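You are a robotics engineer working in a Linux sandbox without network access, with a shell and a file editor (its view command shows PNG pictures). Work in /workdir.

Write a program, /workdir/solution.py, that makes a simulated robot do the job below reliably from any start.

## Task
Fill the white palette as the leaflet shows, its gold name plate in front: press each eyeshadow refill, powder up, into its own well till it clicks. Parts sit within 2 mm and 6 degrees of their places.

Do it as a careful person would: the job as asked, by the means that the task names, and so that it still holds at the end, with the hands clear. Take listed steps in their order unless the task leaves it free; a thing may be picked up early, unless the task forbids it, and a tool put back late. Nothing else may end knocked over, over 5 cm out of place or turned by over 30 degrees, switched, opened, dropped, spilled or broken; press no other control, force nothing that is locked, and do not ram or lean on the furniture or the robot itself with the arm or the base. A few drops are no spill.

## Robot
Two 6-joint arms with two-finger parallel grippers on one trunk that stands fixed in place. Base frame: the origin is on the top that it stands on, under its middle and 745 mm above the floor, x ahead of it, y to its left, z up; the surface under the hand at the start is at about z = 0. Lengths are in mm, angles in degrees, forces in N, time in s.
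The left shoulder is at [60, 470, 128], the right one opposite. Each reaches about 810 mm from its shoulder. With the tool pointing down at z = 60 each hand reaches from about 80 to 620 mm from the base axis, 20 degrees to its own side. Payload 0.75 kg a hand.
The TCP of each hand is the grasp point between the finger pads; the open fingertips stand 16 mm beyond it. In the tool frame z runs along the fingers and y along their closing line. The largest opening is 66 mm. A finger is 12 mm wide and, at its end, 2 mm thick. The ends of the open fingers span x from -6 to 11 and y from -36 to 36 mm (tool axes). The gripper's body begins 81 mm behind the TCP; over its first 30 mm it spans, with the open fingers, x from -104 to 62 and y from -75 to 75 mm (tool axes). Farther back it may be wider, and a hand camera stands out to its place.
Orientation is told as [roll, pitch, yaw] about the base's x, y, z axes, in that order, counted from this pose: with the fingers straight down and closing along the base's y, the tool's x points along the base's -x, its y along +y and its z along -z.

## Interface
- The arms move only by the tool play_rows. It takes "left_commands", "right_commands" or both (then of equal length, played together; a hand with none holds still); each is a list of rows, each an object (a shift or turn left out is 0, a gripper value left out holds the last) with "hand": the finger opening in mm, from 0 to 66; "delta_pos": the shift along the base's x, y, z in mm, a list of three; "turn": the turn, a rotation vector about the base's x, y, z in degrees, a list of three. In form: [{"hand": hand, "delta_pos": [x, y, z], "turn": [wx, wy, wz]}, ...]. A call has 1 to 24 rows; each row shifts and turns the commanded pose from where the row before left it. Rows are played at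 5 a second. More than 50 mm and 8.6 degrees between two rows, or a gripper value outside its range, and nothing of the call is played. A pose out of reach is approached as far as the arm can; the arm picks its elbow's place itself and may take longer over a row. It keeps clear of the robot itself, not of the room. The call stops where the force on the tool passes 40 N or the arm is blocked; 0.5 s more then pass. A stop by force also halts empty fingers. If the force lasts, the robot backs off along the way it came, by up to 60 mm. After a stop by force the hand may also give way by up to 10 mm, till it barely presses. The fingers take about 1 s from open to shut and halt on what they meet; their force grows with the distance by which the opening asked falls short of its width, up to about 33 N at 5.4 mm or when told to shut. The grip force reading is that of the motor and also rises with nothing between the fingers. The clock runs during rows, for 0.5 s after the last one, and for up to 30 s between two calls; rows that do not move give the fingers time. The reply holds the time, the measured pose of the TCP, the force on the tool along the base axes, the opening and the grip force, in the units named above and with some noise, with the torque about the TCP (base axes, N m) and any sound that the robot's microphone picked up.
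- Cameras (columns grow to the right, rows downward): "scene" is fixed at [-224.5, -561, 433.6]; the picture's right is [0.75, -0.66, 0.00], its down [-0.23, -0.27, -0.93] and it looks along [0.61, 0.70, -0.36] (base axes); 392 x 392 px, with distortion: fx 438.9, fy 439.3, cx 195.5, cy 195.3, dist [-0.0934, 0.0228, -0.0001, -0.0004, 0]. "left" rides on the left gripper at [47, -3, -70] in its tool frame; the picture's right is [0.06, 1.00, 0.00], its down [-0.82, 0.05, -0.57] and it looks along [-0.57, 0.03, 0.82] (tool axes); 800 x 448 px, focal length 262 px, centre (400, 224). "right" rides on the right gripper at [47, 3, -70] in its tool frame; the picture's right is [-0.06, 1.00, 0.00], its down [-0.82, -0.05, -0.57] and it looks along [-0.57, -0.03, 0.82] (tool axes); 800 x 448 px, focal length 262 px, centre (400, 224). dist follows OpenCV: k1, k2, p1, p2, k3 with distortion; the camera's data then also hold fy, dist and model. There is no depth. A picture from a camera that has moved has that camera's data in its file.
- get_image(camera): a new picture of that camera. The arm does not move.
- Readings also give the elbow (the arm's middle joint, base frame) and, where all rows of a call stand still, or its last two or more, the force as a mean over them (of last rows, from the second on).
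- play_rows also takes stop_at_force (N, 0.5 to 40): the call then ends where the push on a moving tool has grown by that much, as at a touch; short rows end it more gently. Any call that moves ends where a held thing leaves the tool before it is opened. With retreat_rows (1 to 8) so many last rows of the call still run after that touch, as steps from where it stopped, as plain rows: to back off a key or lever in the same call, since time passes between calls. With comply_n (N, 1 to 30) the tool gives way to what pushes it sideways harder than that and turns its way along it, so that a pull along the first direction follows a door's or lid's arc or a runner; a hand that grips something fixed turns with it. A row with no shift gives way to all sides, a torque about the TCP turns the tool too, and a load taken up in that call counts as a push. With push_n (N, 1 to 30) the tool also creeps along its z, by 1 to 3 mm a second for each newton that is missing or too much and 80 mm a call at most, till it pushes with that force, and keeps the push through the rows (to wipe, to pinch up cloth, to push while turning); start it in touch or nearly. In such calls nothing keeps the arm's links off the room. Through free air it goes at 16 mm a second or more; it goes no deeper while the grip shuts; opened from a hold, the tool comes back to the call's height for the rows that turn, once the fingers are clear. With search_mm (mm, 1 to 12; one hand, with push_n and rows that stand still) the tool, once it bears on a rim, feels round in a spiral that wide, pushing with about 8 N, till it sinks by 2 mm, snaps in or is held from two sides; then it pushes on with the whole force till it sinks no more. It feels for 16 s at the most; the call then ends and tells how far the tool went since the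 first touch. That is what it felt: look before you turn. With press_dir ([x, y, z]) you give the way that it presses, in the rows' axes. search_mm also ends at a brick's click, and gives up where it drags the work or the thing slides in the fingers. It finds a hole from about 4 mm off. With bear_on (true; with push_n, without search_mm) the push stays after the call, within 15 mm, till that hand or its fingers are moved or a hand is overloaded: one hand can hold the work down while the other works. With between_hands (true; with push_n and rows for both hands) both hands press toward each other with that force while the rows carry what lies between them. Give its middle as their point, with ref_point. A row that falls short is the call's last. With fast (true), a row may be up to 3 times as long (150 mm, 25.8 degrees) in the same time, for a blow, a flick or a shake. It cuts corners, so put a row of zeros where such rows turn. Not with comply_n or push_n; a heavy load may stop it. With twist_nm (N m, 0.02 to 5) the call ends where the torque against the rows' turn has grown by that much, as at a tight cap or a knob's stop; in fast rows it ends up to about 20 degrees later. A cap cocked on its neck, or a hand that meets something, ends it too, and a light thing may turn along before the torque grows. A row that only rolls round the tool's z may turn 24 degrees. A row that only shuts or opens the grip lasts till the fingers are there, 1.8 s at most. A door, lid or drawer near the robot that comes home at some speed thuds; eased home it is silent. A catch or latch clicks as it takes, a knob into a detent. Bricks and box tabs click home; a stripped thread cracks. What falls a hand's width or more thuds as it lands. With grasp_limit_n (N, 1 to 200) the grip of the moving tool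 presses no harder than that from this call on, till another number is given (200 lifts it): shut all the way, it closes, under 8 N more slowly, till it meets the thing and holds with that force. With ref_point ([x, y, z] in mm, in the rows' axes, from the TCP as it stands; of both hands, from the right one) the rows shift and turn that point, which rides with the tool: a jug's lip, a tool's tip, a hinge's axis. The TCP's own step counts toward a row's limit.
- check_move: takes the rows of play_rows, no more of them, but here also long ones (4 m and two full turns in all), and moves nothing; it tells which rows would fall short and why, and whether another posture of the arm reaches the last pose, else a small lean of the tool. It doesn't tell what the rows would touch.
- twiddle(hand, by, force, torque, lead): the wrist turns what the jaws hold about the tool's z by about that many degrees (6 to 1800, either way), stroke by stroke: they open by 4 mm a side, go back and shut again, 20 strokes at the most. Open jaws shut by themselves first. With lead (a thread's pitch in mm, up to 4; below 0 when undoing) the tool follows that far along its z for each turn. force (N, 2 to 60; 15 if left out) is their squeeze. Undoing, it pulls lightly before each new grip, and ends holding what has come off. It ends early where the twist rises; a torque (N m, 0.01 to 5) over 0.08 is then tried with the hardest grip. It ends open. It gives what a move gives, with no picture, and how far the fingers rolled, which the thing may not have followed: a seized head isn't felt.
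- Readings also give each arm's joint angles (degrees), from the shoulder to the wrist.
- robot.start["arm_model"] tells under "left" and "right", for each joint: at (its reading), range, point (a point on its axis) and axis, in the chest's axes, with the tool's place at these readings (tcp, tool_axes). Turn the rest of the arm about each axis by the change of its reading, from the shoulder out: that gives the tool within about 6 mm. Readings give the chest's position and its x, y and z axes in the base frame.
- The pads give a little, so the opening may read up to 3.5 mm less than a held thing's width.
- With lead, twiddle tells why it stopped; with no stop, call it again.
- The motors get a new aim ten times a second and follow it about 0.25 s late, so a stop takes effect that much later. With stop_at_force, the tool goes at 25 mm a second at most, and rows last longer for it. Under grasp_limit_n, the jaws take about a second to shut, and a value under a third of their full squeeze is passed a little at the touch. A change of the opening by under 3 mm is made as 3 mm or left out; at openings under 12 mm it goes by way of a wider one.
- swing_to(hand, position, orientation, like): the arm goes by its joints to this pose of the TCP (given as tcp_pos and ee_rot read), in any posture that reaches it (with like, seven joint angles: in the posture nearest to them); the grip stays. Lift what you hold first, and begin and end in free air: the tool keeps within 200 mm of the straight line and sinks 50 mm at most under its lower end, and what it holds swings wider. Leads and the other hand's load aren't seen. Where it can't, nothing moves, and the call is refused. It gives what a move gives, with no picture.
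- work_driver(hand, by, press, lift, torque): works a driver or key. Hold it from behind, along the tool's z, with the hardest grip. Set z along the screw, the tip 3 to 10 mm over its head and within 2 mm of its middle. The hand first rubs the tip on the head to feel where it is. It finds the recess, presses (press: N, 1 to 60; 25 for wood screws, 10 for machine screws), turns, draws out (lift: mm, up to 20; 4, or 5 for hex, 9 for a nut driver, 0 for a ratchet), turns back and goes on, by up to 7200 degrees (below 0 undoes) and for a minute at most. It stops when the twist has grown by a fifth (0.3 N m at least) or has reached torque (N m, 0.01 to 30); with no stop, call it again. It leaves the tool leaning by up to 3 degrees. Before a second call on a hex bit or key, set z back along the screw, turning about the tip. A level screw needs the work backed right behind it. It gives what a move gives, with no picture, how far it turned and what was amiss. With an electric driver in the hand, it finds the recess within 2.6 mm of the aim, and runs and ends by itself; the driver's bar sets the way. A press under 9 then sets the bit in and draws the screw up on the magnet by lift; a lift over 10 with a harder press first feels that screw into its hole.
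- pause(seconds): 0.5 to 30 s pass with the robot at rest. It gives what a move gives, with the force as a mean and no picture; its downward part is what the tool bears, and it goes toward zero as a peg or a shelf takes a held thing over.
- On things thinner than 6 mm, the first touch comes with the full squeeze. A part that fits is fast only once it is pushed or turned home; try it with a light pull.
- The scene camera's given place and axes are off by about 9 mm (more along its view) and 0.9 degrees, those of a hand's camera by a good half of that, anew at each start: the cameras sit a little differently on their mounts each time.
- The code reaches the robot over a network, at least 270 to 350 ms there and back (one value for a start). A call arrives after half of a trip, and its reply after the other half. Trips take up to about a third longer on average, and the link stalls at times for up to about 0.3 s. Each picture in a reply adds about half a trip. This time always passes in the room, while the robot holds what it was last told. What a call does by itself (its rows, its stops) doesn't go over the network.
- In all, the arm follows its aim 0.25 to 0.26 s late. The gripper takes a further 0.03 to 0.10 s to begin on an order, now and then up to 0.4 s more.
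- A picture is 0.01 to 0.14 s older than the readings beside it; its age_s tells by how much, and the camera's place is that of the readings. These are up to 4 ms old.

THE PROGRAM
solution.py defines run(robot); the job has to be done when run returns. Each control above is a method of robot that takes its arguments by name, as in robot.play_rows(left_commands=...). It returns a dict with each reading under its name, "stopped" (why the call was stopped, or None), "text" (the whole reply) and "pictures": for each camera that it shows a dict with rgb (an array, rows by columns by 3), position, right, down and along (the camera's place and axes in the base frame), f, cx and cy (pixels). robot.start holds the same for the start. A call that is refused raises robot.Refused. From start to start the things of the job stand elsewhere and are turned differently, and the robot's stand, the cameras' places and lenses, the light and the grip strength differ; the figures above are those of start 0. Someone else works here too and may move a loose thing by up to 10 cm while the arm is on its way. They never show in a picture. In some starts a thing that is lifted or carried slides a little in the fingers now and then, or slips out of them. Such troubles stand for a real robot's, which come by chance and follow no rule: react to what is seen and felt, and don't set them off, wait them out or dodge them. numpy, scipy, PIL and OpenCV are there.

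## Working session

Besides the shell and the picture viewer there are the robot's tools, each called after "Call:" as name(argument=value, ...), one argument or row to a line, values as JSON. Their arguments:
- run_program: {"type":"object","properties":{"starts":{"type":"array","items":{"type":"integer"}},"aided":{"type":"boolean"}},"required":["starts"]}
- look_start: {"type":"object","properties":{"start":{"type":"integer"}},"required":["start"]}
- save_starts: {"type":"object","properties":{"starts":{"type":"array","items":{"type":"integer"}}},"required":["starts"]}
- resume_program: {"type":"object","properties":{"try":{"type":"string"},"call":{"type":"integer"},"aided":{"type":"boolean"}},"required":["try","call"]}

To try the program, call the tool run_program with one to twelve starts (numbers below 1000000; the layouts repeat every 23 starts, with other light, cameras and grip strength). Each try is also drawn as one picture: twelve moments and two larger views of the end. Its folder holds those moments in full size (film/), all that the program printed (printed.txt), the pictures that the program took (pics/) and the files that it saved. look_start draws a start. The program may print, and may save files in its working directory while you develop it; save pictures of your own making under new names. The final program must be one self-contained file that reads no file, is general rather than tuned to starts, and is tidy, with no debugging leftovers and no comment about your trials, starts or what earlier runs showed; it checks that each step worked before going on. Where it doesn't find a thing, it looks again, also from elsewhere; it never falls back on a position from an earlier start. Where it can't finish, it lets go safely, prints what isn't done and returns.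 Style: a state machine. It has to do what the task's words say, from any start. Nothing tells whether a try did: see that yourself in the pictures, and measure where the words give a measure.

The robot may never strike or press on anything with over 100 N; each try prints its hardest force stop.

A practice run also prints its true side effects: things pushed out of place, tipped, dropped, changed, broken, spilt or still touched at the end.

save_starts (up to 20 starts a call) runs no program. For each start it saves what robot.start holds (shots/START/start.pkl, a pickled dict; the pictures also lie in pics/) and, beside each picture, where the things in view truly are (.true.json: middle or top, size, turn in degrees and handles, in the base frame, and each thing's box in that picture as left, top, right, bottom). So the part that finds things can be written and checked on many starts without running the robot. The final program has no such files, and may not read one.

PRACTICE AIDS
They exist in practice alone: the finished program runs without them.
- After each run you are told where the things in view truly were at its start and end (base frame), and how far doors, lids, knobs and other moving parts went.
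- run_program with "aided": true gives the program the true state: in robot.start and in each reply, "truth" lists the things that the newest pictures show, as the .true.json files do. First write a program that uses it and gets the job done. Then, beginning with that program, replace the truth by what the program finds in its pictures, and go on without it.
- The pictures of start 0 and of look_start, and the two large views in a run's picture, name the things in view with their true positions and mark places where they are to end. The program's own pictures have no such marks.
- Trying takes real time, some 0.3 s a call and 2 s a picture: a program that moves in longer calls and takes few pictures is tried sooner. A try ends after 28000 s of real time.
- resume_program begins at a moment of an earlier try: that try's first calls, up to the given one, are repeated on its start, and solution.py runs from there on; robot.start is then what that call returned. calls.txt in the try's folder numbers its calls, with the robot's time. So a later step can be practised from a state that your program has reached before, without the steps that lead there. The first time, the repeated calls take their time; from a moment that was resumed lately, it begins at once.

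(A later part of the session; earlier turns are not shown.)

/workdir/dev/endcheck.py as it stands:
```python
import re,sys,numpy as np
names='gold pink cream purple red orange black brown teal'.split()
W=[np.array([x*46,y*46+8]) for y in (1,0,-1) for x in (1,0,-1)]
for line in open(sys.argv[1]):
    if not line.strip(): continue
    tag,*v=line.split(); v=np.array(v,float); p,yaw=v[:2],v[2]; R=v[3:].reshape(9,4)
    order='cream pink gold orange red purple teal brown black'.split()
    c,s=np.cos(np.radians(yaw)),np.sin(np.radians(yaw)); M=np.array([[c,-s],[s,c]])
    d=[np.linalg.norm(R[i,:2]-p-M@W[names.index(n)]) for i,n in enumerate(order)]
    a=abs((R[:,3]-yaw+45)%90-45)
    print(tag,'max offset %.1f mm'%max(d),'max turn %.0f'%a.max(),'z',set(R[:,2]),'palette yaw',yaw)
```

```bash
cd /workdir && cat > /tmp/e041.txt <<'E'
702 293 -59 -89 347 -13 25 -1 347 -59 25 -180 348 -105 25 -90 301 -13 25 -178 301 -59 25 -90 302 -105 25 -90 255 -14 25 -89 255 -60 25 1 256 -106 25 -89
703 318 -75 -88 370 -28 25 3 372 -74 25 -89 373 -120 25 92 324 -29 25 -88 326 -75 25 -87 327 -121 25 1 278 -31 25 93 280 -77 25 -178 281 -123 25 -88
704 312 54 -92 367 98 25 -2 366 52 25 -1 364 6 25 -2 321 99 25 179 320 53 25 -2 318 7 25 -92 275 101 25 179 274 55 25 -92 273 9 25 179
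705 313 51 -91 368 96 25 0 367 50 25 -90 366 4 25 -91 322 97 25 179 321 51 25 180 320 5 25 88 276 97 25 180 275 51 25 -1 275 5 25 180
706 314 88 -91 369 133 25 -90 368 87 25 -92 367 41 25 0 323 134 25 -180 322 88 25 180 321 42 25 -91 277 135 25 179 276 89 25 -90 276 43 25 -180
707 315 7 -89 368 54 25 0 369 8 25 -89 370 -38 25 91 322 54 25 -178 323 8 25 -89 324 -38 25 -90 276 53 25 91 277 7 25 -179 278 -39 25 -89
708 294 6 -90 348 52 25 -1 348 6 25 -89 347 -40 25 -91 302 52 25 180 302 6 25 -89 301 -40 25 179 256 53 25 -89 256 7 25 -90 255 -39 25 -90
709 295 116 -89 349 163 25 -89 349 117 25 -178 350 71 25 92 303 162 25 -178 303 116 25 -179 304 70 25 -179 257 161 25 1 257 115 25 -88 258 69 25 -178
710 312 5 -90 366 51 25 1 366 5 25 -90 366 -41 25 -91 320 51 25 -179 320 5 25 -89 320 -41 25 -91 274 51 25 -179 274 5 25 -90 274 -41 25 -91
711 314 -78 -90 368 -32 25 -1 368 -78 25 -91 368 -124 25 -180 322 -32 25 -89 322 -78 25 -90 322 -124 25 0 276 -32 25 -89 276 -78 25 0 276 -124 25 -91
712 314 50 -92 370 94 25 -92 368 48 25 -92 367 2 25 -91 324 95 25 179 322 49 25 178 321 3 25 -92 278 97 25 179 276 51 25 -92 275 5 25 179
E
python3 dev/endcheck.py /tmp/e041.txt; echo; for d in runs/040_* runs/041_*; do echo "== $d: $(tr '\n' '|' < $d/printed.txt)"; done; ls runs/040_start690; md5sum solution.py
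```

```text
702 max offset 1.2 mm max turn 2 z {np.float64(25.0)} palette yaw -89.0
703 max offset 1.1 mm max turn 1 z {np.float64(25.0)} palette yaw -88.0
704 max offset 0.9 mm max turn 1 z {np.float64(25.0)} palette yaw -92.0
705 max offset 1.0 mm max turn 1 z {np.float64(25.0)} palette yaw -91.0
706 max offset 0.9 mm max turn 1 z {np.float64(25.0)} palette yaw -91.0
707 max offset 0.9 mm max turn 1 z {np.float64(25.0)} palette yaw -89.0
708 max offset 1.4 mm max turn 1 z {np.float64(25.0)} palette yaw -90.0
709 max offset 0.9 mm max turn 1 z {np.float64(25.0)} palette yaw -89.0
710 max offset 0.0 mm max turn 1 z {np.float64(25.0)} palette yaw -90.0
711 max offset 0.0 mm max turn 1 z {np.float64(25.0)} palette yaw -90.0
712 max offset 1.0 mm max turn 1 z {np.float64(25.0)} palette yaw -92.0

== runs/040_start690: take_refill: the refill is not where it was|All refills have clicked into their wells.|
== runs/040_start691: All refills have clicked into their wells.|
== runs/040_start692: take_refill: the refill is not where it was|carry: the right arm stopped: stopped in row 14 (right hand): the held thing left the tool; the commanded pose is now the measured one|carry: the right arm stopped: stopped in row 20 (right hand): the held thing left the tool; the commanded pose is now the measured one|All refills have clicked into their wells.|
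== runs/040_start693: All refills have clicked into their wells.|
== runs/040_start694: take_refill: the refill is not where it was|All refills have clicked into their wells.|
== runs/040_start695: All refills have clicked into their wells.|
== runs/040_start696: take_refill: the refill is not where it was|All refills have clicked into their wells.|
== runs/040_start697: All refills have clicked into their wells.|
== runs/040_start698: take_refill: the refill is not where it was|All refills have clicked into their wells.|
== runs/040_start699: take_refill: the refill is not where it was|All refills have clicked into their wells.|
== runs/040_start700: take_refill: the refill is not where it was|All refills have clicked into their wells.|
== runs/040_start701: take_refill: the refill is not where it was|carry: the left arm stopped: stopped in row 22 (left hand): the held thing left the tool; the commanded pose is now the measured one|All refills have clicked into their wells.|
== runs/041_start702: All refills have clicked into their wells.|
== runs/041_start703: All refills have clicked into their wells.|
== runs/041_start704: take_refill: the refill is not where it was|All refills have clicked into their wells.|
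== runs/041_start705: All refills have clicked into their wells.|
== runs/041_start706: All refills have clicked into their wells.|
== runs/041_start707: All refills have clicked into their wells.|
== runs/041_start708: All refills have clicked into their wells.|
== runs/041_start709: All refills have clicked into their wells.|
== runs/041_start710: All refills have clicked into their wells.|
== runs/041_start711: All refills have clicked into their wells.|
== runs/041_start712: take_refill: the refill is not where it was|All refills have clicked into their wells.|
calls.txt
film
film.png
pics
printed.txt
solution.py
ad2bec6759b544ef23e74c971949d8b8  solution.py
```

View /workdir/runs/041_start709/film.png

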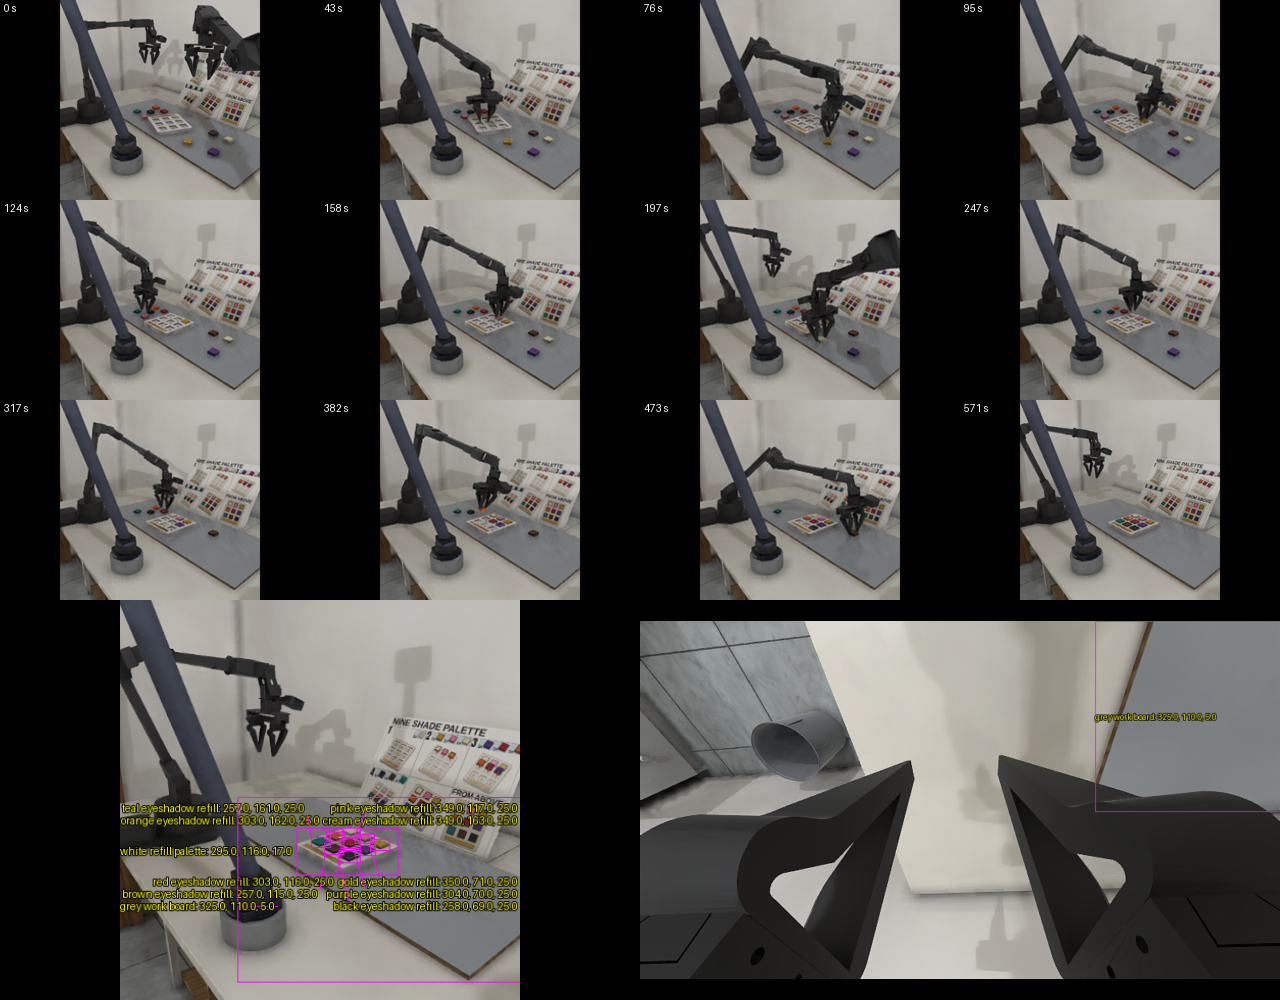

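View /workdir/runs/040_start692/film.png

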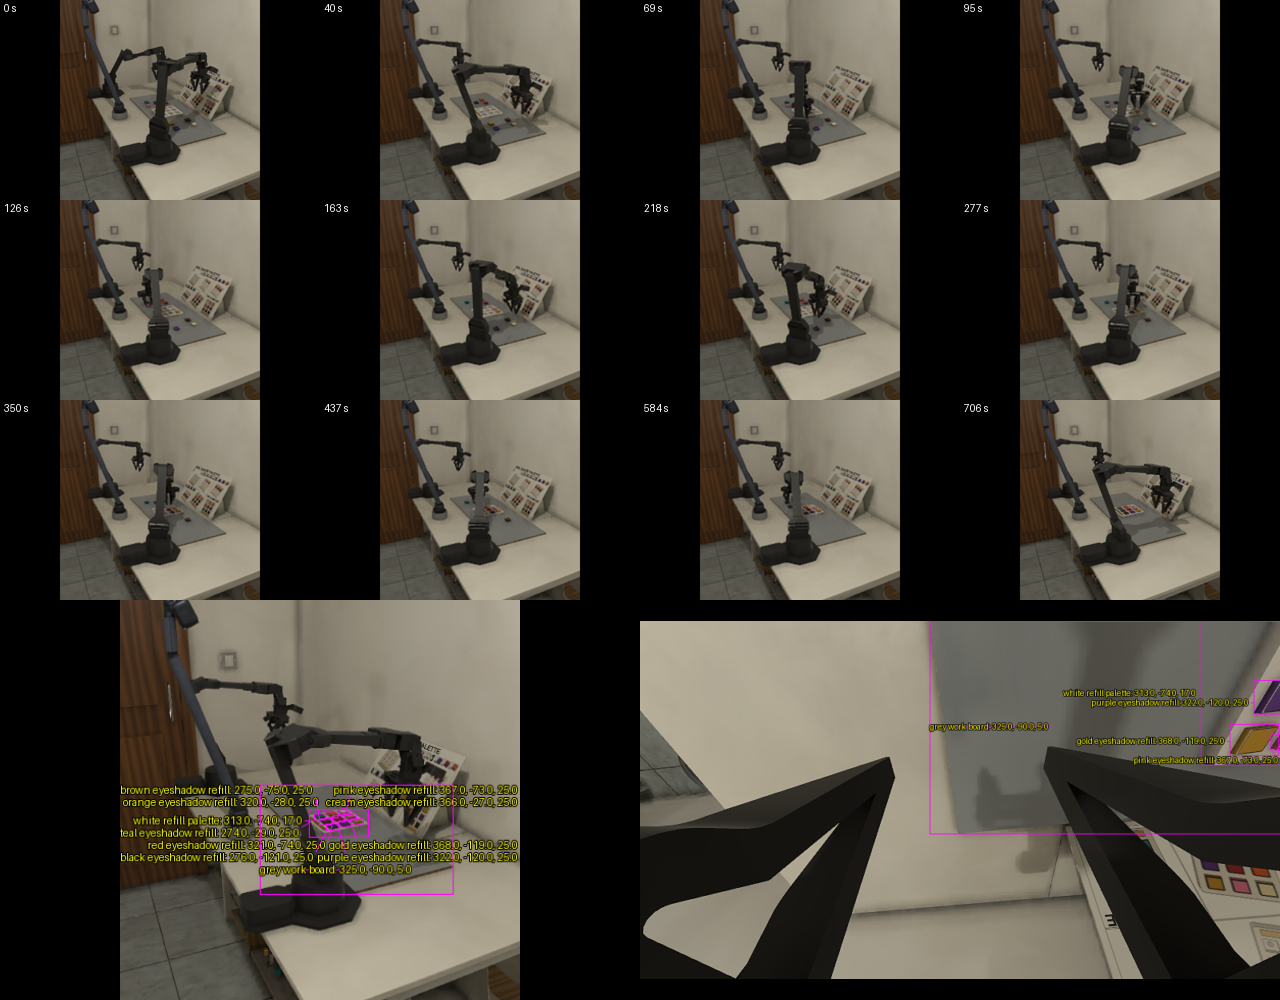

